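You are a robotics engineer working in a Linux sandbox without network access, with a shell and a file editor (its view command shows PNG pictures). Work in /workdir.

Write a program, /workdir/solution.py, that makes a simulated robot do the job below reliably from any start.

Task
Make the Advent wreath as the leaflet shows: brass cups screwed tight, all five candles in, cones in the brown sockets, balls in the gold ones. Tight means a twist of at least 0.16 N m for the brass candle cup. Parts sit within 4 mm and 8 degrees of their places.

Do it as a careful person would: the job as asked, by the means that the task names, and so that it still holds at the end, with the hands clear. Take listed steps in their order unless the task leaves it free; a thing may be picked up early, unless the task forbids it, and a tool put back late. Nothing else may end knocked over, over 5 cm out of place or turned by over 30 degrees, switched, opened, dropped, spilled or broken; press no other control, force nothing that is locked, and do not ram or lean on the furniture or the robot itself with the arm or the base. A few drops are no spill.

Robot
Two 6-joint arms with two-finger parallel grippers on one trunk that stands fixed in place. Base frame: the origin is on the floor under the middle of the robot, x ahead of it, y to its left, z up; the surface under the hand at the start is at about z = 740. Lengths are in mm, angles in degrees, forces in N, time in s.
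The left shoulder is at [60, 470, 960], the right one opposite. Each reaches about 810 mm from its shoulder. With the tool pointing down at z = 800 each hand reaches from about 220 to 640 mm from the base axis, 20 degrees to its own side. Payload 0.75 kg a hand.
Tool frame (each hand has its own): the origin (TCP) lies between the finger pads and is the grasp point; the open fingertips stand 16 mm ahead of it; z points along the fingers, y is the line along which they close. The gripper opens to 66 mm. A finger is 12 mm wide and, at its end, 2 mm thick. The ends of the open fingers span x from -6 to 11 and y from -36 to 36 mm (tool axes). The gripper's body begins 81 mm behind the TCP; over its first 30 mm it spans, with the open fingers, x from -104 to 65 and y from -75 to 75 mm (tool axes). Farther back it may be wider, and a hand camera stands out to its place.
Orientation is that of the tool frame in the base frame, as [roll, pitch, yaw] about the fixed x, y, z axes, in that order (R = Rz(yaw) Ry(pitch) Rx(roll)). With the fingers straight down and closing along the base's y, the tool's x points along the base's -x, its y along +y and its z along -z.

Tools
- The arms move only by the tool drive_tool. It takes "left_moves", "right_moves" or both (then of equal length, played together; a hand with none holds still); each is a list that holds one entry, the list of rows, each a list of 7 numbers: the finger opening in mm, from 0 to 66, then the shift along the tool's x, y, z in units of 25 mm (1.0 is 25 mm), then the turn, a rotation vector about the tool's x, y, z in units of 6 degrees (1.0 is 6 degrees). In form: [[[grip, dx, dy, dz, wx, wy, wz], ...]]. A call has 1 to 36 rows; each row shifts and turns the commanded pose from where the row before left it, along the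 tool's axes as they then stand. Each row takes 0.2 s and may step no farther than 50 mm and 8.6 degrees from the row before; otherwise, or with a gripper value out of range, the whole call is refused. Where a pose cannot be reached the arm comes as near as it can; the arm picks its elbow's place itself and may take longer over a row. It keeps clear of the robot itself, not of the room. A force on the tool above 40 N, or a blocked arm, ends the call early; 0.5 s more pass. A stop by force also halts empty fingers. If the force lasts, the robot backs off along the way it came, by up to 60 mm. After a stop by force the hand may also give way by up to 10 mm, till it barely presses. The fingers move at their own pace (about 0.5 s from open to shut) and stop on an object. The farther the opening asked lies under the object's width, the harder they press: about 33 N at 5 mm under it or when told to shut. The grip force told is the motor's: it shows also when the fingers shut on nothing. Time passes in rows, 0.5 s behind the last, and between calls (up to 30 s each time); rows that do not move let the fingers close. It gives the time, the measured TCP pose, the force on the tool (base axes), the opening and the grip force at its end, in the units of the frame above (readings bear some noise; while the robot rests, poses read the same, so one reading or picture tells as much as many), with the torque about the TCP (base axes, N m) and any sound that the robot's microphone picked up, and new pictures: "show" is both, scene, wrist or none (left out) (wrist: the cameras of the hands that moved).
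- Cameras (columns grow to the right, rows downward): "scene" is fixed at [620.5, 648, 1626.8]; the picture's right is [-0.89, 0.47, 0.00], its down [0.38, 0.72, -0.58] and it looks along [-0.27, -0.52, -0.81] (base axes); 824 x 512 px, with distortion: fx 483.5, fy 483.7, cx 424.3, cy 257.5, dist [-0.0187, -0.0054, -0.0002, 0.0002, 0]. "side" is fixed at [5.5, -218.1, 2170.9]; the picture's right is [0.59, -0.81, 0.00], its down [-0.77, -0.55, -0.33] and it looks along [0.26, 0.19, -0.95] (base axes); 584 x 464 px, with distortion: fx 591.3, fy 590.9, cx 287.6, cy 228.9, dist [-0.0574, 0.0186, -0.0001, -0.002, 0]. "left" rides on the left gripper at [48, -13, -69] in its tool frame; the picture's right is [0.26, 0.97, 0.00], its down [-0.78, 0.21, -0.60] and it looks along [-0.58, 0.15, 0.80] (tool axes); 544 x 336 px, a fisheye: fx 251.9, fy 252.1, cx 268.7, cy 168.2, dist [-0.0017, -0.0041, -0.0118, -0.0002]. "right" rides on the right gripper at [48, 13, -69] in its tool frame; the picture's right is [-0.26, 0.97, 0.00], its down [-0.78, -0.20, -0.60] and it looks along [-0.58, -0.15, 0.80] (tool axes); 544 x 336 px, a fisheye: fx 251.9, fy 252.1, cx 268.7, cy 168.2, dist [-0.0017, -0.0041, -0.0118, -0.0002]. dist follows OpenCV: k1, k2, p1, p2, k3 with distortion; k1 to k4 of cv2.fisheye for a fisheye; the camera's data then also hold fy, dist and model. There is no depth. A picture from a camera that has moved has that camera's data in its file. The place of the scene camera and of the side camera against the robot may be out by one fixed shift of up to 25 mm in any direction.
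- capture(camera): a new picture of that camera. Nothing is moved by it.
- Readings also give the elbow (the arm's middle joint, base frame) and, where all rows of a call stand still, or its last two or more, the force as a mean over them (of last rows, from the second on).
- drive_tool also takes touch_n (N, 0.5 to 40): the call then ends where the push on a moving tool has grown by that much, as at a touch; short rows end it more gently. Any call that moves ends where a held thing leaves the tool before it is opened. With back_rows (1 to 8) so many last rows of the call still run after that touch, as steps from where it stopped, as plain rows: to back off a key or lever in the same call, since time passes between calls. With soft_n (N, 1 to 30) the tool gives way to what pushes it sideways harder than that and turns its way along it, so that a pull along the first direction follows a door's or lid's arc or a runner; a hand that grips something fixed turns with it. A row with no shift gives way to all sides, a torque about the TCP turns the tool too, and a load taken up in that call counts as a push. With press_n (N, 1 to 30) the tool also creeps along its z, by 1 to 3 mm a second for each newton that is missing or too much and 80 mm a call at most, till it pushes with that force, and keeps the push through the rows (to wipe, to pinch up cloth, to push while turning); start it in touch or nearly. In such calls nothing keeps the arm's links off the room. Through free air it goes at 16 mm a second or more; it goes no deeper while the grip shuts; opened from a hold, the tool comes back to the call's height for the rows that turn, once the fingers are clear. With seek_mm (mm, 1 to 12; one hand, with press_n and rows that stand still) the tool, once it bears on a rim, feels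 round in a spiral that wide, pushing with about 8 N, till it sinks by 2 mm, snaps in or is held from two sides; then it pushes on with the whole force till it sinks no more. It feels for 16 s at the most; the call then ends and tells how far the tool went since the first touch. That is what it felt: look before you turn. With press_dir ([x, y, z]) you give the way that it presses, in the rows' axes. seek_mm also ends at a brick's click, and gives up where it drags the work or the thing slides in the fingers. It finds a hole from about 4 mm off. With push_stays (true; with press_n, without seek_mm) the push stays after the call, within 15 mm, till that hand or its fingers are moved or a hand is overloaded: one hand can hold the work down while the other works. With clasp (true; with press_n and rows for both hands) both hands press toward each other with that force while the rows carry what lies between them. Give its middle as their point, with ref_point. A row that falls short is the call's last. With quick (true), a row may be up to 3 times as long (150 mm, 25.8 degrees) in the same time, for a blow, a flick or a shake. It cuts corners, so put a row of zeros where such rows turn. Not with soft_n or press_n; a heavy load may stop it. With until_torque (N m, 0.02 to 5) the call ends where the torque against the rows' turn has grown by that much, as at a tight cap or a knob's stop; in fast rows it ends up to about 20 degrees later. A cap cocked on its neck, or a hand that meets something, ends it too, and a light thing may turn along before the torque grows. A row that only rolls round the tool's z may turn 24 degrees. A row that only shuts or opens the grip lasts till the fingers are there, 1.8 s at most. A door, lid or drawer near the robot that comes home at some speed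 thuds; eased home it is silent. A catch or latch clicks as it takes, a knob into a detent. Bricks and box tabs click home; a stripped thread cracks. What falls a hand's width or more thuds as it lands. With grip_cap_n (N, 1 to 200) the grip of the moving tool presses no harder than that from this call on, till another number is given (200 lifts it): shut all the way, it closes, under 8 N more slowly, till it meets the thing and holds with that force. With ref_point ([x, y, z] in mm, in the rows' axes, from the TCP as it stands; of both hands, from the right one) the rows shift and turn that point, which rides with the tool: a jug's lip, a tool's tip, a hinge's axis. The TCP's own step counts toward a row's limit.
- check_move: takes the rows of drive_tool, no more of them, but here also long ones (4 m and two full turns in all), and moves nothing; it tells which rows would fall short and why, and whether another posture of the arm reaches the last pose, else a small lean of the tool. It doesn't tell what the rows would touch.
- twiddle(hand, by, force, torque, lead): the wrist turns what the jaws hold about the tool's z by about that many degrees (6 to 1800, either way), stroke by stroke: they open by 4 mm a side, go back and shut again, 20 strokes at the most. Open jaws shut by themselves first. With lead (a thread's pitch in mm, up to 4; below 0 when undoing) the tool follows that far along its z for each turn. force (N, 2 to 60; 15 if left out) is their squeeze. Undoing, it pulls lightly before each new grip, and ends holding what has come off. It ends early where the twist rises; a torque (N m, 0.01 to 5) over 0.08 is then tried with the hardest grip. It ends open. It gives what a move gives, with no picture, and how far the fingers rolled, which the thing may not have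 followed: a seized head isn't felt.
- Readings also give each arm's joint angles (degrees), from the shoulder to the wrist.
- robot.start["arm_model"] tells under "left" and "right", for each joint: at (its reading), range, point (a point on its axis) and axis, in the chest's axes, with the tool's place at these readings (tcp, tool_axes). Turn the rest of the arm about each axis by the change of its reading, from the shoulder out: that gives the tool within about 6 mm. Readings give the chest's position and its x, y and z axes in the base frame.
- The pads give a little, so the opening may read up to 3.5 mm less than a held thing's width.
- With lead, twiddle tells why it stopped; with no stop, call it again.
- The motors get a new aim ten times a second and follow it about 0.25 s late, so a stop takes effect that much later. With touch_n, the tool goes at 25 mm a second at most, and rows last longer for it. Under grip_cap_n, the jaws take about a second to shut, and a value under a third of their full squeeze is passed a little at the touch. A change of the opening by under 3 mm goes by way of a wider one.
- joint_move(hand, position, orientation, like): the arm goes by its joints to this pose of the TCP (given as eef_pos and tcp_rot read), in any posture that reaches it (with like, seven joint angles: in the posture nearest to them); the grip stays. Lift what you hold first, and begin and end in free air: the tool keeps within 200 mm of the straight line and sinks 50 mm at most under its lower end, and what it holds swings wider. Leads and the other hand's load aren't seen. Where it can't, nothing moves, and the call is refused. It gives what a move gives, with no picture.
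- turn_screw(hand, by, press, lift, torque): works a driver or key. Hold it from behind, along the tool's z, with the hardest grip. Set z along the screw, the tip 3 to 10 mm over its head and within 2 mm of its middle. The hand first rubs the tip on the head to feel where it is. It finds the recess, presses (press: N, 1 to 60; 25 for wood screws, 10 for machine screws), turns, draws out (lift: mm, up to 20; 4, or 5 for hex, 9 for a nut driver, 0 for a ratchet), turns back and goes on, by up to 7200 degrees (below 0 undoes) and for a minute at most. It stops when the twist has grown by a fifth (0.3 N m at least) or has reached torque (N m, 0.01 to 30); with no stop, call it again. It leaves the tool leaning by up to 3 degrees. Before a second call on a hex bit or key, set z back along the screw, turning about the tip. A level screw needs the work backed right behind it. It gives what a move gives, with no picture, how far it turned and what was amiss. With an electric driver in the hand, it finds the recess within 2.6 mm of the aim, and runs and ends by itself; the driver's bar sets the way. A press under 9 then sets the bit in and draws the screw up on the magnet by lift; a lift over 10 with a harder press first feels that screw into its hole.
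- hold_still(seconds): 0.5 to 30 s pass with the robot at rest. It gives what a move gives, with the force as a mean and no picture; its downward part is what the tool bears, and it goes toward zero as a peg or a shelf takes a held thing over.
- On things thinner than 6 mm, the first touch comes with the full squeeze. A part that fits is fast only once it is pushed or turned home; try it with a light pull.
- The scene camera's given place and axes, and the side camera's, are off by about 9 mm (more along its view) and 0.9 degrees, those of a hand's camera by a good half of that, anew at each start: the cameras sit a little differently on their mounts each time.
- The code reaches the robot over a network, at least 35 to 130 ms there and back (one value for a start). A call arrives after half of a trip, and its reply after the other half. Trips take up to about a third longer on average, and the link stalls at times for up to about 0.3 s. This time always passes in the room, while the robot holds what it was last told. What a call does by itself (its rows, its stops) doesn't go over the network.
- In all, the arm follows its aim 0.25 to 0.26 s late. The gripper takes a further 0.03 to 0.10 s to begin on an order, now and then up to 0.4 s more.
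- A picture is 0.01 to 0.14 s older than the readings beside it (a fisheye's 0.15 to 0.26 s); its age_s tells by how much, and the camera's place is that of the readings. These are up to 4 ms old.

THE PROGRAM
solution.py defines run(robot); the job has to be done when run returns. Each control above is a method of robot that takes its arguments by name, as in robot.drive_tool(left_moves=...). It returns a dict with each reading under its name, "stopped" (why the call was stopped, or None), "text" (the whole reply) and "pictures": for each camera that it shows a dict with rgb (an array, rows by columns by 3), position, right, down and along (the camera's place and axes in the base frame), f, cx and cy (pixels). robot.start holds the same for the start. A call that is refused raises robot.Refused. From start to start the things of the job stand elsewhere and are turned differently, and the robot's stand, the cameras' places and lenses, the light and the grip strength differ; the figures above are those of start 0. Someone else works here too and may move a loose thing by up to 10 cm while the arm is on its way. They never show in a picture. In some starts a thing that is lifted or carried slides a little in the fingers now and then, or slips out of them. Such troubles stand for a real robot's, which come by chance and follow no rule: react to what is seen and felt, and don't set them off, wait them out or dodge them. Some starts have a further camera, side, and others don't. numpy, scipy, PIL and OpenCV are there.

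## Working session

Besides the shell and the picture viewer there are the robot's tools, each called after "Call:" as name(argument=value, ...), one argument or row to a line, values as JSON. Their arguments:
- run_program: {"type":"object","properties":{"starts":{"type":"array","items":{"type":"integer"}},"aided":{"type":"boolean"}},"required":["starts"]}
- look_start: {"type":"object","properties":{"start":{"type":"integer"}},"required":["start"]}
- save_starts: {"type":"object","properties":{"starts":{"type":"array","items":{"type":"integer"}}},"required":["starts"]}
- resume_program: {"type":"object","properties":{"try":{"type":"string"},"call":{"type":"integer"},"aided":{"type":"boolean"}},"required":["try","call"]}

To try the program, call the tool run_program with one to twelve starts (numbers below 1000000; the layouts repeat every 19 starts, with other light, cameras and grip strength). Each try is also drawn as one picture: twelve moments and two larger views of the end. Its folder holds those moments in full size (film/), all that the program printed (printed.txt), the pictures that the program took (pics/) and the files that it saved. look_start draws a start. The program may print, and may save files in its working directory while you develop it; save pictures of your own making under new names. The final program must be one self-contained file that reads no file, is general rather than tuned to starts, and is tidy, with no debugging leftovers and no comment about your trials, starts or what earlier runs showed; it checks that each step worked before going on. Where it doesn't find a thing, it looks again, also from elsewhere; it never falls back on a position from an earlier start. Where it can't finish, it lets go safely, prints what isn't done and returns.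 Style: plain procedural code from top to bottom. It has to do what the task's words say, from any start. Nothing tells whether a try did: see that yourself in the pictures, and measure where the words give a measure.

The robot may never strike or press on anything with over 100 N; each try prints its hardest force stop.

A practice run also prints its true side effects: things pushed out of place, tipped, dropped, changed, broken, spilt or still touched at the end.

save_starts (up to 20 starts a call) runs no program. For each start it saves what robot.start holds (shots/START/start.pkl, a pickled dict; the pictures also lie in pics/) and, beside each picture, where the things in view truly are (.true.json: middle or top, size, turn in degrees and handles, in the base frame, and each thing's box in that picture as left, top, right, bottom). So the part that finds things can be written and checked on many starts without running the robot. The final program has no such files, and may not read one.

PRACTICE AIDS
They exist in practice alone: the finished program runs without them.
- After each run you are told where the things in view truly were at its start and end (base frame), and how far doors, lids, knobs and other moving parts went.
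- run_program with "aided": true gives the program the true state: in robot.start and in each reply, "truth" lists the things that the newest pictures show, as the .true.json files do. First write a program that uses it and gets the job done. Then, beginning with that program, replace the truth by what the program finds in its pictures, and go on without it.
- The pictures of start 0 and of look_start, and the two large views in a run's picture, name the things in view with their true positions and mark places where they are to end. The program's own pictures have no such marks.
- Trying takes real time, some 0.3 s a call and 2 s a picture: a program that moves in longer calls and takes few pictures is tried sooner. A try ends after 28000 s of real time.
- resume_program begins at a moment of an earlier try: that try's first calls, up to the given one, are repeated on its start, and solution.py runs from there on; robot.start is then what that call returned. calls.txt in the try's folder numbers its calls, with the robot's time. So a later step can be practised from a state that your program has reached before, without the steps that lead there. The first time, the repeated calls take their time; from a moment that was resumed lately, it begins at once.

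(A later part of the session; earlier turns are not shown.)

```bash
cd /workdir/dev; cat p5_things.py
```

```text
# ---------------------------------------------------------------- the parts

# A part is a dict: kind, p (the middle of its foot), axis (foot to top), place (on the ring, or None), home.
PICKS = ("cone", "ball")
BELONGS = {"cup": (2, 5, 8, 11), "pillar": (CENTRE,), "cone": (0, 3, 6, 9), "ball": (1, 4, 7, 10),
           "candle": (2, 5, 8, 11)}
COLOUR = {"cup": "gold", "pillar": "wax", "cone": "cone", "ball": "gold", "candle": "red"}
SHAPE = {"cup": [(0, 0), (20, 0), (20, 12), (14, 12), (14, 36), (0, 36)],
         "pillar": [(0, 0), (25, 0), (25, 95), (19.5, 100), (0, 100)],
         "cone": [(0, 24), (9, 25), (14.5, 31), (16, 39), (14.5, 49), (11, 57), (6.5, 64), (3, 69), (0, 69)],
         "ball": [(19 * np.sin(a), 48 - 19 * np.cos(a)) for a in np.radians(np.arange(0, 181, 15))],
         "candle": [(0, 0), (10.5, 0), (10.5, 20), (7.2, 142), (5, 150), (0, 150)]}
STEM = tube(2.75, 0, 26)
# Each part as a few balls along its axis: height and radius.
BLOBS = {"cup": [(8, 18), (26, 14)], "pillar": [(25, 24), (60, 24), (94, 20)], "cone": [(38, 15), (55, 11)],
         "ball": [(48, 19)], "candle": [(50, 9), (80, 8), (110, 8), (140, 7)]}
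MIDDLE = {"cup": 20.0, "pillar": 75.0, "cone": 42.0, "ball": 48.0, "candle": 90.0}
# The angles from upright at which a part can rest.
TILTS = {"cup": (0, 104, 180), "pillar": (0, 90), "cone": (0, 86, 111), "ball": (0, 70, 97), "candle": (0, 91)}
# Heights above the table of a part's foot: where it meets its place, and where it ends.
MOUTH = {"cup": 30.5, "pillar": 22.4, "cone": 38.0, "ball": 38.0, "candle": 58.0}
SEAT = {"cup": 22.0, "pillar": 10.0, "cone": 20.0, "ball": 20.0, "candle": 35.0}
THREAD = 3.0
# The wooden holders: length, width and height.
BOXES = {"rack": (224.0, 62.0, 32.0), "block": (256.0, 130.0, 25.0)}
HOLE_FLOOR = 5.5
LEAFLET_WIDTH, LEAFLET_LEAN, LEAFLET_HEIGHT = 424.0, np.radians(18), 285.0


def new_part(kind, p, axis=UP, place=None):
    return {"kind": kind, "p": p, "axis": axis, "place": place, "home": False}


def forget(thing):
    WORLD["things"] = [t for t in WORLD["things"] if t is not thing]


def loose(kind):
    return [t for t in WORLD["things"] if t["kind"] == kind and t["place"] is None]


def usable(kind):
    """The places that can take a part of this kind."""
    return [k for k in BELONGS[kind] if kind != "candle" or k not in unfinished("cup")]


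def unfinished(kind):
    parts = mounted(kind)
    return [k for k in BELONGS[kind] if k not in parts or not parts[k]["home"]]


def standing(thing):
    return thing["axis"][2] > 0.95


def middle_of(thing):
    return thing["p"] + MIDDLE[thing["kind"]] * thing["axis"]


def tilt_of(thing):
    return np.degrees(np.arccos(np.clip(thing["axis"][2], -1, 1)))


def tilted(heading, tilt):
    return rot_z(np.radians(heading)) @ rot_y(np.radians(tilt)) @ UP


def resting(kind, point, heading, tilt):
    """A part that rests on level ground with its middle over this point."""
    axis = tilted(heading, tilt)
    lift = (SLICES[kind] @ [np.hypot(*axis[:2]), -axis[2]]).max()
    return new_part(kind, point + lift * UP - MIDDLE[kind] * axis * [1, 1, 0], axis)


def axes_along(axis):
    side = unit(np.cross(UP, axis) + [0, 1e-6, 0])
    return np.array([np.cross(side, axis), side, axis]).T


def slices(kind):
    """A part's radius and height at close steps, with its stem or wick."""
    profile = np.array(SHAPE[kind][1:-1][::3 if kind == "ball" else 1], float)
    if kind in PICKS:
        profile = np.vstack([STEM[1], (STEM[1][0], 23), profile, (4, SHAPE[kind][-1][1])])
    elif kind != "cup":
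        profile = np.vstack([profile, (2, profile[-1, 1] + 8)])
    steps = [np.linspace(a, b, int((b[1] - a[1]) / 20) + 1, endpoint=False) for a, b in zip(profile, profile[1:])]
    return np.vstack(steps + [profile[-1]])


SLICES = {kind: slices(kind) for kind in SHAPE}


def held_part(hand, tool=None):
    """What the hand holds, as a part in the base frame."""
    held, (p, R) = ARM[hand]["held"], tool or here(hand)
    return new_part(held["kind"], p + R @ held["p"], R @ held["axis"])


def pieces(thing):
    """A part as convex pieces, each a set of points."""
    rim = radial(np.arange(10) * np.pi / 5)
    hoops = [thing["p"] + (r * rim + z * UP) @ axes_along(thing["axis"]).T for r, z in SLICES[thing["kind"]]]
    return [np.vstack(pair) for pair in zip(hoops, hoops[1:])]


def with_depth(view, ignore=None, hold=True):
    """The picture together with a map of how far one sees before some known part is in the way."""
    things = [t for t in WORLD["things"] if t is not ignore]
    if hold and ARM[view["hand"]]["held"]:
        things.append(held_part(view["hand"], view["tool"]))
    depth = np.full(view["free"].shape, 1e4, np.float32)
    blocks = [(np.linalg.norm(points - view["c"], axis=1).max() + 8, points) for t in things for points in pieces(t)
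              if ((points - view["c"]) @ view["R"][:, 2]).min() > 0]
    for distance, points in sorted(blocks, key=lambda block: -block[0]):
        paint(view, depth, points, distance, grow=2)
    return dict(view, depth=depth)


def part_edges(kind, above, material):
    """The edges of a part from some height up, in a frame that lies at its middle."""
    def edges(eye):
        step = np.linalg.norm(eye) / 90
        eye = eye + MIDDLE[kind] * UP
        P, M = silhouette(SHAPE[kind], eye, step)
        found = [(P, M, material, 0)]
        if kind == "pillar":
            top = P[:, 2] > 94
            rim, outward = circle(*SHAPE[kind][2], eye, step)
            near = ((eye - rim) * rim)[:, :2].sum(1) > 0
            found = [(P[top], M[top], material, 0), (P[~top], M[~top], "any", 0), (rim[near], outward[near], "any", 0)]
        if kind in PICKS:
            P, M = silhouette(STEM, eye, step / 2)
            keep = (P[:, 2] < 21) & ~pierces(SHAPE[kind], eye, P + 3 * UP)
            end = P[:, 2] < 0.1
            found += [(P[keep & ~end], M[keep & ~end], "stem", 1), (P[keep & end], M[keep & end], "stem", 2)]
        return [(P[P[:, 2] > above] - MIDDLE[kind] * UP, M[P[:, 2] > above], *rest) for P, M, *rest in found]
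    return edges


def fit_part(views, thing, prior, off_by, above=-1.0, material=None):
    """Fit a part's outline; the result's p and axis are those of a part."""
    kind, middle = thing["kind"], middle_of(thing)
    scale = max(v["f"] / np.linalg.norm(v["c"] - middle) for v in views)
    spans = np.clip(np.round(off_by * scale * np.array([1.3, 0.8, 0.45, 0.25, 0.15])), 3, 40)
    found = fit(views, part_edges(kind, above, material or COLOUR[kind]), middle, axes_along(thing["axis"]), prior, spans,
                slack=max(1.0, scale * (1.2 if kind == "cone" else 0.35)))
    found["axis"] = found["R"][:, 2]
    found["p"] = found["p"] - MIDDLE[kind] * found["axis"]
    return found


def fit_resting(views, thing, off_by, close=False):
    """Fit a part that rests about where it is thought to be; close to it, the arm's error in height shows."""
    kind, above = thing["kind"], -1.0
    if thing["place"] is not None:
        prior, above = doubt([off_by, off_by, 2.0], 3.0), MOUTH[kind] - SEAT[kind] - 10 * (kind == "cup")
    elif not standing(thing):
        prior = doubt([off_by, off_by, 3.0], [3.0, 3.0, 10.0])
    else:
        prior = doubt([off_by, off_by, 3.0 if close else 1.0], 0.7)
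        above = 30.0 if kind == "candle" else 24.0 if in_block(thing) else -1.0
    return fit_part(views, thing, prior, off_by, above, "any" if close and kind == "pillar" else None)


def fit_seated(views, thing):
    """Fit a part at its place; the result also tells whether it stands upright and at its full depth there."""
    kind = thing["kind"]
    seat = spot(thing["place"], SEAT[kind] + THREAD * (kind == "cup" and not thing["home"]))
    found = fit_resting(views, dict(thing, p=seat), 3)
    if kind in ("pillar", *PICKS):
        again = fit_part(views, dict(thing, p=found["p"] + 3 * UP), doubt([2, 2, 8], 3), 4, MOUTH[kind] - SEAT[kind])
        found = again if again["count"] > 1.06 * found["count"] + 3 else found
    off = found["off"] = found["p"] + MIDDLE[kind] * (found["axis"] - UP) - seat
    found["sits"] = np.hypot(off[0], off[1]) < 7 and off[2] < 4 and tilt_of(found) < 7
    return found


def fit_leaning(views, thing, outline):
    """A clearly better fit than this outline, for a part that leans on something; else None."""
    kind, middle, axes = thing["kind"], middle_of(thing), axes_along(thing["axis"])
    leans = [thing["axis"]] + [axes @ tilted(heading, 22) for heading in range(0, 360, 60)]
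    best = max((fit_part(views, new_part(kind, middle - MIDDLE[kind] * axis, axis), doubt(8, 15), 9) for axis in leans),
               key=lambda f: f["share"])
    return best if best["share"] > max(0.6, outline["share"] + 0.2) else None


# ---------------------------------------------------------------- surveying the table

def colour_at(views, material, groups):
    """A material's mean strength at each group of points; a picture counts where it shows all of them."""
    total, weight = 0.0, 0.15
    for view in views:
        uv = project(view, groups)
        seen = sample(view["free"], uv).min(1) * (300 / np.linalg.norm(groups[:, 0] - view["c"], axis=1)) ** 2
        total, weight = total + seen * sample(view["maps"][material], uv).mean(1), weight + seen
    return total / weight


def votes(views, kind, feet, axis):
    """How much the pictures look as if a part were at each of these spots."""
    total, weight = np.zeros(len(feet)), np.full(len(feet), 0.15)
    blobs = BLOBS[kind][-1:] if kind == "pillar" and axis[2] > 0.95 else BLOBS[kind]    # its sides are in shade
    for view in views:
        inside, outside = [], []
        for z, r in blobs:
            centre = feet + z * axis
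            sight = unit(centre - view["c"])
            side = unit(np.cross(sight, axis))
            rise = np.cross(side, sight)
            inside += [centre + 0.6 * r * d for d in (side, -side, rise, -rise)]
            outside += [centre + (r + 7) * d for d in (side, -side)]
            if z == blobs[-1][0]:
                outside.append(centre + (r + 14) * rise)
            if z == blobs[0][0] and kind != "candle":
                outside.append(centre - (r + 14) * rise)
        uv = project(view, np.stack(inside + outside, 1))
        value, n = sample(view["maps"][COLOUR[kind]], uv), len(inside)
        seen = sample(view["free"], uv[:, :n]).min(1) * (300 / np.linalg.norm(feet - view["c"], axis=1)) ** 2
        total += seen * (value[:, :n].mean(1) - value[:, n:].mean(1))
        weight += seen
    return total / weight


def box_distance(name, points):
    """How far points are from a wooden holder: sideways, and above it."""
    p, R = WORLD["boxes"][name]
    local = (points - p) @ R
    return (np.abs(local[:, :2]) - np.array(BOXES[name][:2]) / 2).max(1), local[:, 2] - BOXES[name][2]


def ground_under(points):
    """The height above the table of what a part would rest on at these points."""
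    height = 20.0 * (np.abs(np.linalg.norm((points - WORLD["ring"][0])[:, :2], axis=1) - RING_RADIUS) < 32)
    for name in WORLD["boxes"]:
        height[box_distance(name, points)[0] < 0] = BOXES[name][2]
    return height


def in_block(thing):
    """Whether this is a pick that stands in one of the block's holes."""
    return (thing["kind"] in PICKS and standing(thing) and "block" in WORLD["boxes"]
            and box_distance("block", thing["p"][None])[0][0] < 0)


def nearest_views(views, thing):
    """The three closest pictures that show a part clear of the fingers."""
    points = [thing["p"] + z * thing["axis"] + r * d for z, r in BLOBS[thing["kind"]] for d in (*np.eye(3), *-np.eye(3))]
    return sorted(views, key=lambda v: np.linalg.norm(v["c"] - thing["p"])
                  + 1e3 * (1 - sample(v["free"], project(v, points)[None]).mean()))[:3]


def fit_lying(views, thing, off_by, tilts):
    """Fit a pick that has fallen over: at the best of these tilts, with its stem where the pictures show one."""
    kind, fits = thing["kind"], [fit_resting(views, thing, off_by)]
    middle = fits[0]["p"] + MIDDLE[kind] * fits[0]["axis"]
    for tilt in tilts:
        axes = np.array([tilted(heading, tilt) for heading in range(0, 360, 4)])
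        stems = middle + axes[:, None] * (np.arange(4.0, 21, 4) - MIDDLE[kind])[:, None]
        side = 8 * unit(np.cross(axes, UP))[:, None]
        beside = np.maximum(colour_at(views, "stem", stems + side), colour_at(views, "stem", stems - side))
        axis = axes[np.argmax(colour_at(views, "stem", stems) - beside)]
        fits.append(fit_resting(views, new_part(kind, middle - MIDDLE[kind] * axis, axis), off_by))
    return max(fits, key=lambda f: f["share"] + 0.1 * any(abs(tilt_of(f) - tilt) < 8 for tilt in TILTS[kind]))


def candidates(views, kind, tilt, most):
    """The likeliest poses of a kind of part that rests at this tilt, each checked by its outline."""
    X, Y = np.meshgrid(np.arange(PLATFORM_EDGE + 10, 800, 5.0), np.arange(-740.0, 700, 5.0))
    middles = np.stack([X.ravel(), Y.ravel(), np.full(X.size, TABLE)], -1)
    ground = ground_under(middles)
    if tilt == 0 and kind in ("candle", *PICKS):
        ground[ground == BOXES["block" if kind in PICKS else "rack"][2]] = HOLE_FLOOR
    model = resting(kind, np.zeros(3), 0, tilt)
    middles[:, 2] += ground + (model["p"] + MIDDLE[kind] * model["axis"])[2]
    middles = middles[leaflet_distance(middles) > 5]
    strength = np.concatenate([colour_at(views, COLOUR[kind], m[:, None]) for m in np.array_split(middles, 3)])
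    middles = middles[np.argsort(-strength)[:max(1, min(4000, np.sum(strength > 0.3)))]]
    axes = [tilted(heading, tilt) for heading in range(0, 360, 20 if tilt % 180 else 360)]
    score = np.array([votes(views, kind, middles - MIDDLE[kind] * axis, axis) for axis in axes])
    found = []
    while len(found) < most and score.max() > 0.12:
        i, j = np.unravel_index(np.argmax(score), score.shape)
        score[:, np.linalg.norm(middles - middles[j], axis=1) < 34] = 0
        guesses = [new_part(kind, middles[j] - MIDDLE[kind] * axes[i], axes[i])]
        near = nearest_views(views, guesses[0])
        if tilt % 180 and kind not in PICKS:
            guesses.append(new_part(kind, guesses[0]["p"] + SHAPE[kind][-1][1] * axes[i], axes[(i + 9) % 18]))
        outline = max((fit_lying(near, guess, 7, [tilt]) if tilt and kind in PICKS else fit_resting(near, guess, 7)
                       for guess in guesses), key=lambda f: f["share"])
        found.append(dict(new_part(kind, outline["p"], outline["axis"] if tilt else UP),
                          share=outline["share"] * (0.85 if tilt else 1)))
    return [t for t in found if leaflet_distance(middle_of(t)) > BLOBS[kind][0][1] / 2]


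def likelihood(views, thing):
    """How well the pictures bear a part out; less for a loose one that a closer look has refuted before."""
    refuted = sum(t["kind"] == thing["kind"] and thing["place"] is None and t["axis"] @ thing["axis"] > 0.9
                  and np.linalg.norm(t["p"] - thing["p"]) < 15 for t in WORLD["refuted"])
    return 0.6 ** refuted * ramp(thing["share"], 0.15, 0.8) * votes(views, thing["kind"], thing["p"][None], thing["axis"])[0]


def wipe(views, material, points):
    """Take a convex thing that is accounted for out of the pictures' colour maps."""
    for view in views:
        if ((points - view["c"]) @ view["R"][:, 2]).min() > 0:
            paint(view, view["maps"][material], points, 0, grow=1)


def explain(views, thing):
    """Add a part to the known ones."""
    WORLD["things"].append(thing)
    for points in pieces(thing):
        wipe(views, COLOUR[thing["kind"]], points)


def wipe_fittings(views):
    """Wipe out the ring's own brass and the leaflet's white card."""
    rim = radial(np.arange(10) * np.pi / 5)
    for place, radius, top in [(CENTRE, *DISH[2])] + [(k, *SOCKET[2]) for k in BELONGS["ball"]]:
        wipe(views, "gold", np.vstack([spot(place, z) + radius * rim for z in (top - 15, top)]))
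    p, R = WORLD["leaflet"]
    tile = np.array([(z * np.tan(LEAFLET_LEAN), y, z) for z in (-5, 55) for y in (-60, 60)])
    for y in (-160, -55, 55, 160):
        for z in range(0, 250, 55):
            wipe(views, "wax", p + (tile + (z * np.tan(LEAFLET_LEAN), y, z)) @ R.T)


def list_seated(views):
    """Check every place of the ring for its part. One that has tipped there is a loose part,
    and a candle that leans in its cup is to be set in anew."""
    WORLD["things"] = [t for t in WORLD["things"] if t["place"] is not None]
    seated = []
    for kind, places in BELONGS.items():
        for place in places:
            known = mounted(kind).get(place)
            thing = known or new_part(kind, spot(place, SEAT[kind]), place=place)
            near = [with_depth(view, thing) for view in nearest_views(views, thing)]
            outline = fit_seated(near, thing)
            thing["share"] = outline["share"]
            DEBUG('seated?', kind, place, known is not None, outline, likelihood(views, thing), outline['off'], tilt_of(outline))
            surely = thing["home"] and (kind == "cup" or (outline["share"] > 0.7 and outline["count"] > 40))
            if surely or likelihood(views, thing) > (0.08 if known else 0.3):
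                thing["home"] &= kind == "cup" or outline["sits"]
                if kind == "candle" and tilt_of(outline) > 2.8 and WORLD["leaned"].count(place) < 2:
                    WORLD["leaned"].append(place)
                    thing["home"] = False
                leaning = None if thing["home"] else fit_leaning(near, thing, outline)
                seated.append(new_part(kind, leaning["p"], leaning["axis"]) if leaning and tilt_of(leaning) > 10 else thing)
    WORLD["things"] = []
    for thing in seated:
        explain(views, thing)


def list_loose(views, tilts, least):
    """Add the parts that are still missing, likeliest first, as far as they are this likely."""
    views = [with_depth(view) for view in views]
    missing = {kind: len(places) - sum(t["kind"] == kind for t in WORLD["things"]) for kind, places in BELONGS.items()}
    found = [c for kind, n in missing.items() if n > 0 for tilt in TILTS[kind][:tilts]
             for c in candidates(views, kind, tilt, n + 4)
             if tilts > 1 or kind != "cup" or c["share"] > 0.66]        # a fallen ball looks rather like a cup
    while found:
        scores = [likelihood(views, c) for c in found]
        thing = found.pop(int(np.argmax(scores)))
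        if max(scores) < least:
            break
        if thing["share"] < 0.55:
            leaning = fit_leaning(nearest_views(views, thing), thing, thing)
            thing.update({key: leaning[key] for key in ("p", "axis")} if leaning else {})
        DEBUG('part', thing['kind'], thing['p'], thing['axis'], thing['share'], max(scores))
        explain(views, thing)
        missing[thing["kind"]] -= 1
        found = [c for c in found if missing[c["kind"]]]


def find_boxes(views):
    """Place the candle rack and the pick block by their redder wood."""
    xs, ys = np.arange(100.0, 800, 5), np.arange(-740.0, 700, 5)
    layers = [top_view(view, "timber", xs, ys, TABLE + 28) for view in views]
    timber = sum(colour for colour, _ in layers) / (sum(seen for _, seen in layers) + 0.1)
    around = np.stack([*np.meshgrid(np.arange(-32, 33) * 5.0, np.arange(-32, 33) * 5.0, indexing="ij")], -1)
    table = np.stack(np.meshgrid(xs, ys, [TABLE], indexing="ij"), -1).reshape(-1, 3)
    for name, (length, width, _) in BOXES.items():
        best = []
        for yaw in np.radians(np.arange(0, 180, 3)):
            gap = (np.abs(around @ rot_z(yaw)[:2, :2]) - [length / 2, width / 2]).max(-1)
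            inside, border = gap < 0, (gap > 0) & (gap < 20)
            score = cv2.filter2D(timber, -1, np.float32(inside / inside.sum() - border / border.sum()),
                                 borderType=cv2.BORDER_CONSTANT)
            best.append((score.max(), yaw, int(score.argmax())))
        score, yaw, i = max(best)
        DEBUG('box', name, table[i], np.degrees(yaw), score)
        if score > 0.15:
            WORLD["boxes"][name] = table[i], rot_z(yaw)
            timber[box_distance(name, table)[0].reshape(timber.shape) < 15] = 0


def leaflet_distance(points):
    """How far points are from the leaflet, a tent card whose frame lies amid its front foot."""
    p, R = WORLD["leaflet"]
    x, y, z = np.moveaxis((points - p) @ R, -1, 0)
    depth = LEAFLET_HEIGHT * np.tan(LEAFLET_LEAN)
    face = (np.abs(x - depth) - depth) * np.cos(LEAFLET_LEAN) + z * np.sin(LEAFLET_LEAN)
    gaps = np.array([np.maximum(face, z - LEAFLET_HEIGHT), np.abs(y) - LEAFLET_WIDTH / 2])
    return np.where(gaps.min(0) > 0, np.hypot(*gaps), gaps.max(0))


def find_leaflet(views):
    """Place the leaflet where white card meets the table along its foot and both its sides."""
    slope, half = np.array([np.sin(LEAFLET_LEAN), 0, np.cos(LEAFLET_LEAN)]), LEAFLET_WIDTH / 2
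    across = np.array([0.0, 1.0, 0.0])
    rim = [(y * across, -slope) for y in np.linspace(-190, 190, 12)]
    rim += [(s * half * across + h * slope, s * across) for s in (1, -1) for h in (10, 25, 40, 55, 70)]
    P, out = (np.array(x) for x in zip(*rim))
    X, Y = np.meshgrid(np.arange(480.0, 760, 6), np.arange(-300.0, 240, 10))
    feet = np.stack([X.ravel(), Y.ravel(), np.full(X.size, TABLE)], -1)
    best = []
    for yaw in np.radians(np.arange(-21, 22, 3)):
        score = np.zeros(len(feet))
        for view in views:
            uv = [project(view, feet[:, None] + (P + d * out) @ rot_z(yaw).T) for d in (-6, 8)]
            white = [sample(view["maps"]["card"], u) for u in uv]
            score += ((white[0] - white[1]) * sample(view["free"], uv[0]) * sample(view["free"], uv[1])).sum(1)
        best.append((score.max(), yaw, int(score.argmax())))
    score, yaw, i = max(best)
    WORLD["leaflet"] = feet[i], rot_z(yaw)
    DEBUG('leaflet', feet[i], np.degrees(yaw), score)


def find_ring(views):
    """Place the ring by these pictures, wherever it is now."""
    views = [with_depth(view) for view in views]
    found = fit(views, ring_edges, *WORLD["ring"], doubt([10, 10, 2], [1, 1, 4]), (12, 8, 5, 3, 3))
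    if found["share"] < 0.55:
        found = max(filter(None, map(search_ring, views)), key=lambda f: f["count"], default=None)
    if found is None:
        raise Trouble("the ring was not found")
    if 0 < len(mounted("cup")) < 4:
        turned = [fit(views, ring_edges, found["p"], rot_z(k * np.pi / 2) @ found["R"], doubt(2, 1), (3,)) for k in range(4)]
        DEBUG('quarters', [f['count'] for f in turned], [round(f['share'], 2) for f in turned])
        found = max(turned, key=lambda f: f["share"] + 0.08 * (f is turned[0]))
    DEBUG('find ring', found, np.degrees(to_vector(found['R'])))
    set_ring(found["p"], found["R"])


def survey():
    """Look over the whole table with both hands, from somewhat different places each time."""
    dx, dy, turn = ((0, 0, 0), (-20, 20, 15), (10, -20, -15))[WORLD["surveys"] % 3]
    WORLD["surveys"] += 1
    views, of_ring = [], []
    for hand in sorted(SIDE, key=parked):
        s = SIDE[hand]
        park(OTHER[hand])
        for x, y, yaw, pitch in ((280, 50, -75, 0), (250, 130, -60, 2), (270, 170, -20, -10), (390, 330, -75, 5),
                                 (440, 450, 30, -20), (310, 400, -30, 0), (250, 440, 0, -10)):
            travel(hand, np.array([x + dx, s * (y + dy), 1000.0]), pointing(s * (yaw + turn), pitch), OPEN)
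            views.append(look(hand))
            DEBUG('survey', views[-1])
        of_ring += views[-7:-4]
        park(hand)
    find_ring(of_ring)
    find_leaflet(views)
    find_boxes(views)
    list_seated(views)
    wipe_fittings(views)
    list_loose(views, 1, 0.55)
    list_loose(views, 3, 0.07)
    DEBUG('surveyed', views[-1])
```

```bash
cd /workdir/dev; cat p6_plan.py
```

```text
# ---------------------------------------------------------------- keeping clear

WALL_FROM_RING = 620.0
CRUISE = TABLE + 150
# Sections of a finger: tool z, least and greatest tool x, inner and outer face beyond the pad.
FINGER_SECTIONS = [(16, -2, 9, 0, 2), (5, -6, 12, 0.5, 7), (-8, -11, 15, 1, 13), (-22, -17, 19, 2, 19),
                   (-36, -22, 24, 3, 25), (-50, -28, 28, 4, 28), (-65, -26, 22, 4, 26)]
FINGER_BALLS = np.array([(x, y, z, 1) for z, x0, x1, *faces in FINGER_SECTIONS for y in faces
                         for x in np.linspace(x0, x1, int((x1 - x0) / 14) + 2)], float)
BODY_BALLS = np.array([(x, y, -85, 13) for x in (-16, 10) for y in np.linspace(-65, 65, 9)]
                      + [(x, y, -117, 21) for x in (-100, -72) for y in (-10, 10)]
                      + [(-45, 0, -122, 16), (-8, 0, -118, 30), (0, 0, -160, 42), (0, 0, -200, 40)], float)


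def arm_balls(hand, q, width, held=None):
    """Balls (x, y, z, radius) that cover the hand, what it holds and the forearm."""
    p, R, joints, _ = chain(hand, q + ARM[hand]["offset"])
    side = -13 * SIDE[hand]
    finger = FINGER_BALLS + [0, width / 2, 0, 0]
    balls = [finger, finger * [1, -1, 1, 1], BODY_BALLS, [(55, side, -83, 13), (35, side, -90, 12)]]
    if held:
        balls.append([(*(held["p"] + max(z, 0.7 * r) * held["axis"]), r) for r, z in SLICES[held["kind"]]])
    balls = np.concatenate(balls)
    balls[:, :3] = p + balls[:, :3] @ R.T
    forearm = [(*(joints[3] + s * (joints[2] - joints[3])), 42) for s in (0.2, 0.4, 0.6, 0.8, 1.0)]
    return np.vstack([balls, forearm])


def posts(ignore=()):
    """The ring and the parts, as upright cylinders (x, y, radius, top)."""
    rows = [(*spot(k, 0)[:2], 7.5, TABLE + SOCKET_TOP) for k in range(12) if k % 3 < 2]
    rows += [(*spot(k, 0)[:2], WORLD["band"], TABLE + 21) for k in range(12)] + [(*spot(CENTRE, 0)[:2], 31, TABLE + 23)]
    for thing in WORLD["things"]:
        if not any(thing is t for t in ignore):
            lean, widest = np.hypot(*thing["axis"][:2]), 0
            for r, z in SLICES[thing["kind"]][::-1]:
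                x, y, z = thing["p"] + z * thing["axis"]
                if r > widest or not standing(thing):
                    rows.append((x, y, r, z + r * lean))
                widest = max(widest, r)
    return np.array(rows)


def clearance_gauge(hand, width, ignore=(), held=None, other_too=False):
    """A function of the joint angles: the least gap between this arm and everything else."""
    cylinders, other = posts(ignore), ARM[OTHER[hand]]
    beside = arm_balls(OTHER[hand], other["q"], other["width"])[::2]

    def clearance(q):
        balls = arm_balls(hand, q, width, held)
        P, r = balls[:, :3], balls[:, 3]
        out = cdist(P[:, :2], cylinders[:, :2]) - cylinders[:, 2]
        over = P[:, 2:] - cylinders[:, 3]
        from_foot = np.abs(P - shoulder(hand)) - [FOOT_SIZE, FOOT_SIZE, FOOT_TOP - shoulder(hand)[2]]
        gaps = [np.where((out > 0) & (over > 0), np.sqrt(out ** 2 + over ** 2), np.maximum(out, over)).min(1),
                np.maximum(P[:, 0] - PLATFORM_EDGE, P[:, 2] - PLATFORM_TOP), P[:, 2] - TABLE + 8,
                np.linalg.norm(np.maximum(from_foot, 0), axis=1), P[:, 1] - WORLD["wall"], leaflet_distance(P)]
        gaps += [np.maximum(*box_distance(name, P)) + 3 for name in WORLD["boxes"]]
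        if other_too:
            gaps.append((cdist(P, beside[:, :3]) - beside[:, 3]).min(1) - 10)
        return (np.min(gaps, 0) - r).min()
    return clearance


def upward(hand, q, height, step=25.0):
    """Joint angles straight up to a tool height, drawing in where the arm gets too short."""
    p, R = forward(hand, q + ARM[hand]["offset"])
    path = [q]
    for z in np.linspace(p[2], height, int(max(0, height - p[2]) / step + 0.8) + 1)[1:]:
        p[2] = z
        for _ in range(12):
            q = joints_for(hand, p, R)
            if q is not None and np.abs(q - path[-1]).max() < 0.5:
                path.append(q)
                break
            p = p - 5 * radial(path[-1][0])
        else:
            break
    return path


def rise(hand, by, step=25.0):
    follow(hand, upward(hand, ARM[hand]["q"], ARM[hand]["p"][2] + by, step)[1:])


def travel(hand, p, R, grip=None):
    """Go up, across and down to a pose, by the lowest way that keeps clear of everything."""
    arm = ARM[hand]
    if arm["adrift"]:
        anchor(hand)
    goal = reachable(hand, p, R)
    clearance = clearance_gauge(hand, max(arm["width"], grip or 0), held=arm["held"], other_too=True)
    leaving, arriving = min(clearance(arm["q"]), 14) - 4, min(clearance(goal), 14) - 4
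    lowest = CRUISE if not arm["held"] and np.linalg.norm((p - arm["p"])[:2]) > 70 else 0
    lowest, ways = max(p[2], arm["p"][2], lowest), []
    for height in np.arange(lowest, max(lowest + 1, 1160), 25):
        up, down = upward(hand, arm["q"], height), upward(hand, goal, height)[::-1]
        ends = min([clearance(q) - leaving for q in up] + [clearance(q) - arriving for q in down])
        for drawn_in in (0, 1, 2):
            middle = (up[-1] + down[0]) / 2 + drawn_in * np.radians([0, -12, 14, 0, 0, 0])
            across = between(hand, up[-1], middle) + between(hand, middle, down[0]) if drawn_in else \
                between(hand, up[-1], down[0])
            margin = min([ends] + [clearance(q) - 20 for q in [up[-1]] + across])
            ways.append((margin, up[1:] + across + down[1:]))
            if margin >= 0:
                break
        if margin >= 0:
            break
    margin, path = max(ways, key=lambda way: way[0])
    if margin < 0: DEBUG('   tight way', margin, leaving, arriving)
    if margin < -12:
        raise Trouble("the %s hand has no clear way to %s" % (hand, np.round(p)))
    stopped = follow(hand, path, grip)
    if stopped:
        raise Trouble("the %s hand was stopped: %s" % (hand, stopped))


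def parked(hand):
    return bool(np.linalg.norm(ARM[hand]["p"] - parking(hand)[0]) < 30)


def park(hand):
    if not parked(hand):
        travel(hand, *parking(hand))


# ---------------------------------------------------------------- choosing grasps

# Where the pads meet a part (height on its axis, and how far ahead of the tool's origin), and its width there.
GRIP = {"cup": (26.0, 8.0, 28.0), "pillar": (80.0, 2.0, 50.0), "cone": (40.0, 5.0, 31.0), "ball": (48.0, 5.0, 38.0),
        "candle": (90.0, 9.0, 17.0)}
# Angles between tool and part at which the hand's camera sees the part's foot, the best first.
ANGLES = {"cup": (0, 12, 24), "pillar": (0, 10, 20), "cone": (20, 30, 40), "ball": (20, 30, 40), "candle": (10, 0, 20, 25)}
LYING_ANGLES = (40, 50, 60, 30)
# Angles for a part that is only laid down again; below zero the camera is on the side of its top.
# ENDWISE stands for taking a lying cup by its two ends.
ENDWISE = 180
SHIFT_ANGLES = (0, 20, 40, 46, 60, 75, 86, 96, 110, 140, -20, -60, -75, -86, -96, -110, -140, ENDWISE)
# The tilts at which it may be let go; from a slant a cup falls on to its foot.
SHIFT_TILTS = {"cup": (0, 35, 104), "pillar": (0, 90), "cone": (86, 111), "ball": (70, 97), "candle": (0, 91)}
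STEADY_TILTS = dict(TILTS, cone=(86, 111, 0), ball=(70, 97, 0))


def hold_on(thing, R):
    """Where along its axis a part is gripped in this attitude of the tool, and the room that it takes up there."""
    kind, (x, y, z) = thing["kind"], R.T @ thing["axis"]
    height, _, width = GRIP[kind]
    if kind == "cup" and abs(y) > 0.7:                  # by its ends
        return 17.0, 42.0
    if kind == "cup" and z > 0.2:                       # from below, by its base
        return 6.0, 40.0
    if kind == "cup":                                   # slanting fingers have to clear the base
        return height + min(4.0, 7 * np.hypot(x, y)), width
    if kind == "pillar" and (z > 0.05 or thing["axis"][2] < -0.95):      # from below, or on its head: near its foot
        return 20.0, width
    return height, width


def narrow(thing, R):
    """The least opening that lets the fingers pass round a part."""
    return hold_on(thing, R)[1] + 12


def opening(hand, thing, q):
    """How far to open the fingers round a part in this posture: wider where there is room."""
    least = narrow(thing, forward(hand, q + ARM[hand]["offset"])[1])
    return min(OPEN, least + np.clip(2 * clearance_gauge(hand, least, (thing,))(q) - 10, 0, 10))


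def grip_point(thing, R):
    return thing["p"] + hold_on(thing, R)[0] * thing["axis"] - GRIP[thing["kind"]][1] * R[:, 2]


def hover_distance(thing):
    """How far back along the tool the fingertips are clear of a part."""
    height, ahead, width = GRIP[thing["kind"]]
    return (SHAPE[thing["kind"]][-1][1] - height if standing(thing) else width / 2) + 38 - ahead


def hover_point(thing, R):
    return grip_point(thing, R) - hover_distance(thing) * R[:, 2]


def merit(hand, poses, clearance):
    """How well the arm works through these tool poses, the first being the one that needs care; None if it cannot.
    A pose like those in which it has failed more than once counts for less."""
    postures = [joints_for(hand, *pose) for pose in poses]
    if any(q is None or q[4] < np.radians(18) or np.abs(q[[3, 5]]).max() > np.radians(162) for q in postures):
        return None
    gap = min(clearance(q) for q in postures)
    elbow, wrist, spin = np.degrees(postures[0][[2, 4, 5]])
    stretch = max(0, 44 - elbow, 32 - np.degrees(postures[-1][2]))
    failures = sum(h == hand and np.linalg.norm(p - poses[0][0]) < 110 and np.trace(R.T @ poses[0][1]) > 2.6
                   for h, p, R in WORLD["failures"])
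    worth = min(gap, 12) - abs(spin) / 50 - stretch / 3 - max(0, 35 - wrist) / 3 - 6 * max(0, failures - 1)
    return worth if gap > 2 else None


def best_of(options):
    """The (merit, choice) pair of the highest merit, or None."""
    return max((option for option in options if option[0] is not None), key=lambda option: option[0], default=None)


def grasp_merit(hand, thing, R, clearance):
    p, hover = grip_point(thing, R), hover_point(thing, R)
    return merit(hand, [(point, R) for point in (p, (p + hover) / 2, hover, p + 50 * UP)], clearance)


def attitudes(hand, thing, angle):
    """The tool's attitudes at this angle to a part's axis, with the fingers closing level."""
    x, y, z = thing["axis"]
    tilt, heading = np.degrees([np.arccos(z), np.arctan2(y, x)])
    if angle == ENDWISE:
        return [pointing(heading + across, pitch) for across in (90, -90) for pitch in (0, 15, -15, 30, -30, 45, -45)
                if thing["kind"] == "cup" and 75 < tilt < 120]
    if abs(z) > 0.95:
        pitch = angle if z > 0 else angle % 360 - 180
        return [pointing(bearing(hand, thing["p"]) + turn, pitch) for turn in range(-150, 151, 15) if -50 < pitch < 100]
    return [pointing(heading + 90 - 90 * s, angle - s * tilt) for s in (1, -1) if abs(angle - s * tilt) < 55]


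def choose_grasp(hand, thing, angle, ignore=(), skew=False):
    """The best attitude of the tool at this angle to a part: (merit, attitude), or None.
    With skew, the fingers may at need close a little askew on a lying part."""
    options = [(0, R) for R in attitudes(hand, thing, angle)]
    if skew and abs(thing["axis"][2]) < 0.5:
        turns = (-10, 10) if thing["kind"] == "pillar" else (-12, 12, -24, 24)
        options += [(abs(turn) / 4, rot_z(np.radians(turn)) @ R) for _, R in options for turn in turns]
    clearance = options and clearance_gauge(hand, narrow(thing, options[0][1]), (thing, *ignore))
    return best_of((worth - drawback, R) for drawback, R in options
                   for worth in [grasp_merit(hand, thing, R, clearance)] if worth is not None)


def part_at(kind, place):
    """The part of this kind at a place of the ring, real or imagined."""
    return mounted(kind).get(place) or new_part(kind, spot(place, SEAT[kind]), place=place)


def seating_merit(hand, goal, angle, thing, spare):
    """How well a part gripped at this angle can be seated, with so many mm of reach to spare; None if it cannot."""
    farther = dict(goal, p=goal["p"] + spare * radial(np.radians(bearing(hand, goal["p"]))))
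    worth, R = choose_grasp(hand, goal, angle, (thing,)) or (None, None)
    return worth if R is not None and grasp_merit(hand, farther, R, lambda q: 12) is not None else None


def best_route(things, places, spare=18.0):
    """The best way to take one of these parts to one of these places: (hand, part, angle, goal), or None."""
    routes, seatings = [], {}
    for thing in things:
        kind = thing["kind"]
        for hand in SIDE:
            for rank, angle in enumerate(ANGLES[kind] if standing(thing) else LYING_ANGLES * (kind in PICKS)):
                grasp = choose_grasp(hand, thing, angle)
                for place in places if grasp else ():
                    key, goal = (hand, angle, place, thing["place"]), part_at(kind, place)
                    if key not in seatings:
                        seatings[key] = seating_merit(hand, goal, angle, thing, spare)
                    if seatings[key] is not None:
                        merits = grasp[0], seatings[key]
                        drawback = 0.7 * rank + 4 * WORLD["fell short"].count((hand, angle, place))
                        routes.append((min(merits) + 0.3 * max(merits) - drawback, (hand, thing, angle, goal)))
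    return (best_of(routes) or (None, None))[1]


def relayed_route(kind, place, spare):
    """A route that fills a place; if no hand reaches both it and a loose part, one by way of a nearer place."""
    parts = mounted(kind)
    route = best_route([parts[place]] if place in parts else loose(kind), [place], spare)
    if route or place in parts:
        return route
    stages = [k for k in usable(kind) if best_route([part_at(kind, k)], [place], spare) and best_route(loose(kind), [k])]
    return best_route([parts[k] for k in stages if k in parts], [place], spare) or best_route(loose(kind), stages)


def clear_spots(hand, room, ignore=()):
    """A few points of the bare table within a hand's easy reach; those with this much room and near the ring first."""
    X, Y = np.meshgrid(np.arange(240.0, 620, 20), np.arange(-560.0, 561, 20))
    points = np.stack([X.ravel(), Y.ravel(), np.full(X.size, TABLE)], -1)
    points = points[np.abs(np.linalg.norm((points - shoulder(hand))[:, :2], axis=1) - 420) < 140]
    cylinders, from_ring = posts(ignore), np.linalg.norm(points - WORLD["ring"][0], axis=1)
    gaps = np.min([(cdist(points[:, :2], cylinders[:, :2]) - cylinders[:, 2]).min(1), from_ring - RING_RADIUS,
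                   points[:, 0] - PLATFORM_EDGE, points[:, 1] - WORLD["wall"], leaflet_distance(points)]
                  + [box_distance(name, points)[0] for name in WORLD["boxes"]], 0)
    spots = []
    for i in np.argsort(0.05 * from_ring - np.minimum(gaps, room)):
        if len(spots) < 4 and gaps[i] > room / 2 and all(np.linalg.norm(points[i] - s) > 70 for s in spots):
            spots.append(points[i])
    return spots


def rests(hand, kind, tilts, ignore=()):
    """Poses in which a hand might leave a part on the bare table."""
    return [resting(kind, point, heading, tilt) for tilt in tilts
            for point in clear_spots(hand, 60 + 0.25 * SHAPE[kind][-1][1] * (1 + (tilt > 0)), ignore)
            for heading in range(0, 360, 30 if tilt else 360)]


def at_rest(goal):
    """Where a part that is let go in this pose ends."""
    return goal if tilt_of(goal) > 45 else new_part(goal["kind"], np.r_[goal["p"][:2], TABLE])


def shifts(thing, tilts, ignore=()):
    """The ways to lay a part down anew at one of these tilts, as pairs of merit and route, the best first."""
    ways = []
    for hand in SIDE:
        grasps = [(angle, grasp[0]) for angle in SHIFT_ANGLES
                  for grasp in [choose_grasp(hand, thing, angle, ignore, skew=True)] if grasp]
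        for goal in rests(hand, thing["kind"], tilts, (thing, *ignore)) if grasps else ():
            way = best_of((min(worth, landing[0]) - abs(abs(angle) - tilt_of(thing)) / 20, (hand, thing, angle, goal))
                          for angle, worth in grasps
                          for landing in [choose_grasp(hand, goal, angle, (thing, *ignore))] if landing)
            ways += [way] if way else []
    return sorted(ways, key=lambda way: -way[0])


def best_shift(things, places):
    """A way to lay an awkward part down anew so that a route opens, or so that it can be stood up next;
    failing that, one that takes it out of a tight spot or nearer upright."""
    for thing in things:
        upright = [tilt for tilt in SHIFT_TILTS[thing["kind"]] if tilt < 45]
        ways = []
        for tilts in (upright, SHIFT_TILTS[thing["kind"]][len(upright):]):
            found = shifts(thing, tilts)
            ways += [way for _, way in found]
            for some in (found[:3], found[3:12], found[12:]):
                ends = [at_rest(way[3]) for _, way in some]
                route = best_route(ends, places)
                if route:
                    return next(way for (_, way), end in zip(some, ends) if end is route[1])
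        if ways and tilt_of(ways[0][3]) < min(45, tilt_of(thing) - 30):
            return ways[0]
        for way in ways if upright and not standing(thing) else ():
            if any(worth > 6 for worth, _ in shifts(way[3], upright, (thing,))):
                return way
        cramped = all((choose_grasp(hand, thing, angle) or [0])[0] < 6 for hand in SIDE for angle in SHIFT_ANGLES)
        if ways and (cramped or tilt_of(ways[0][3]) < tilt_of(thing) - 30):
            return ways[0]
    return None
```

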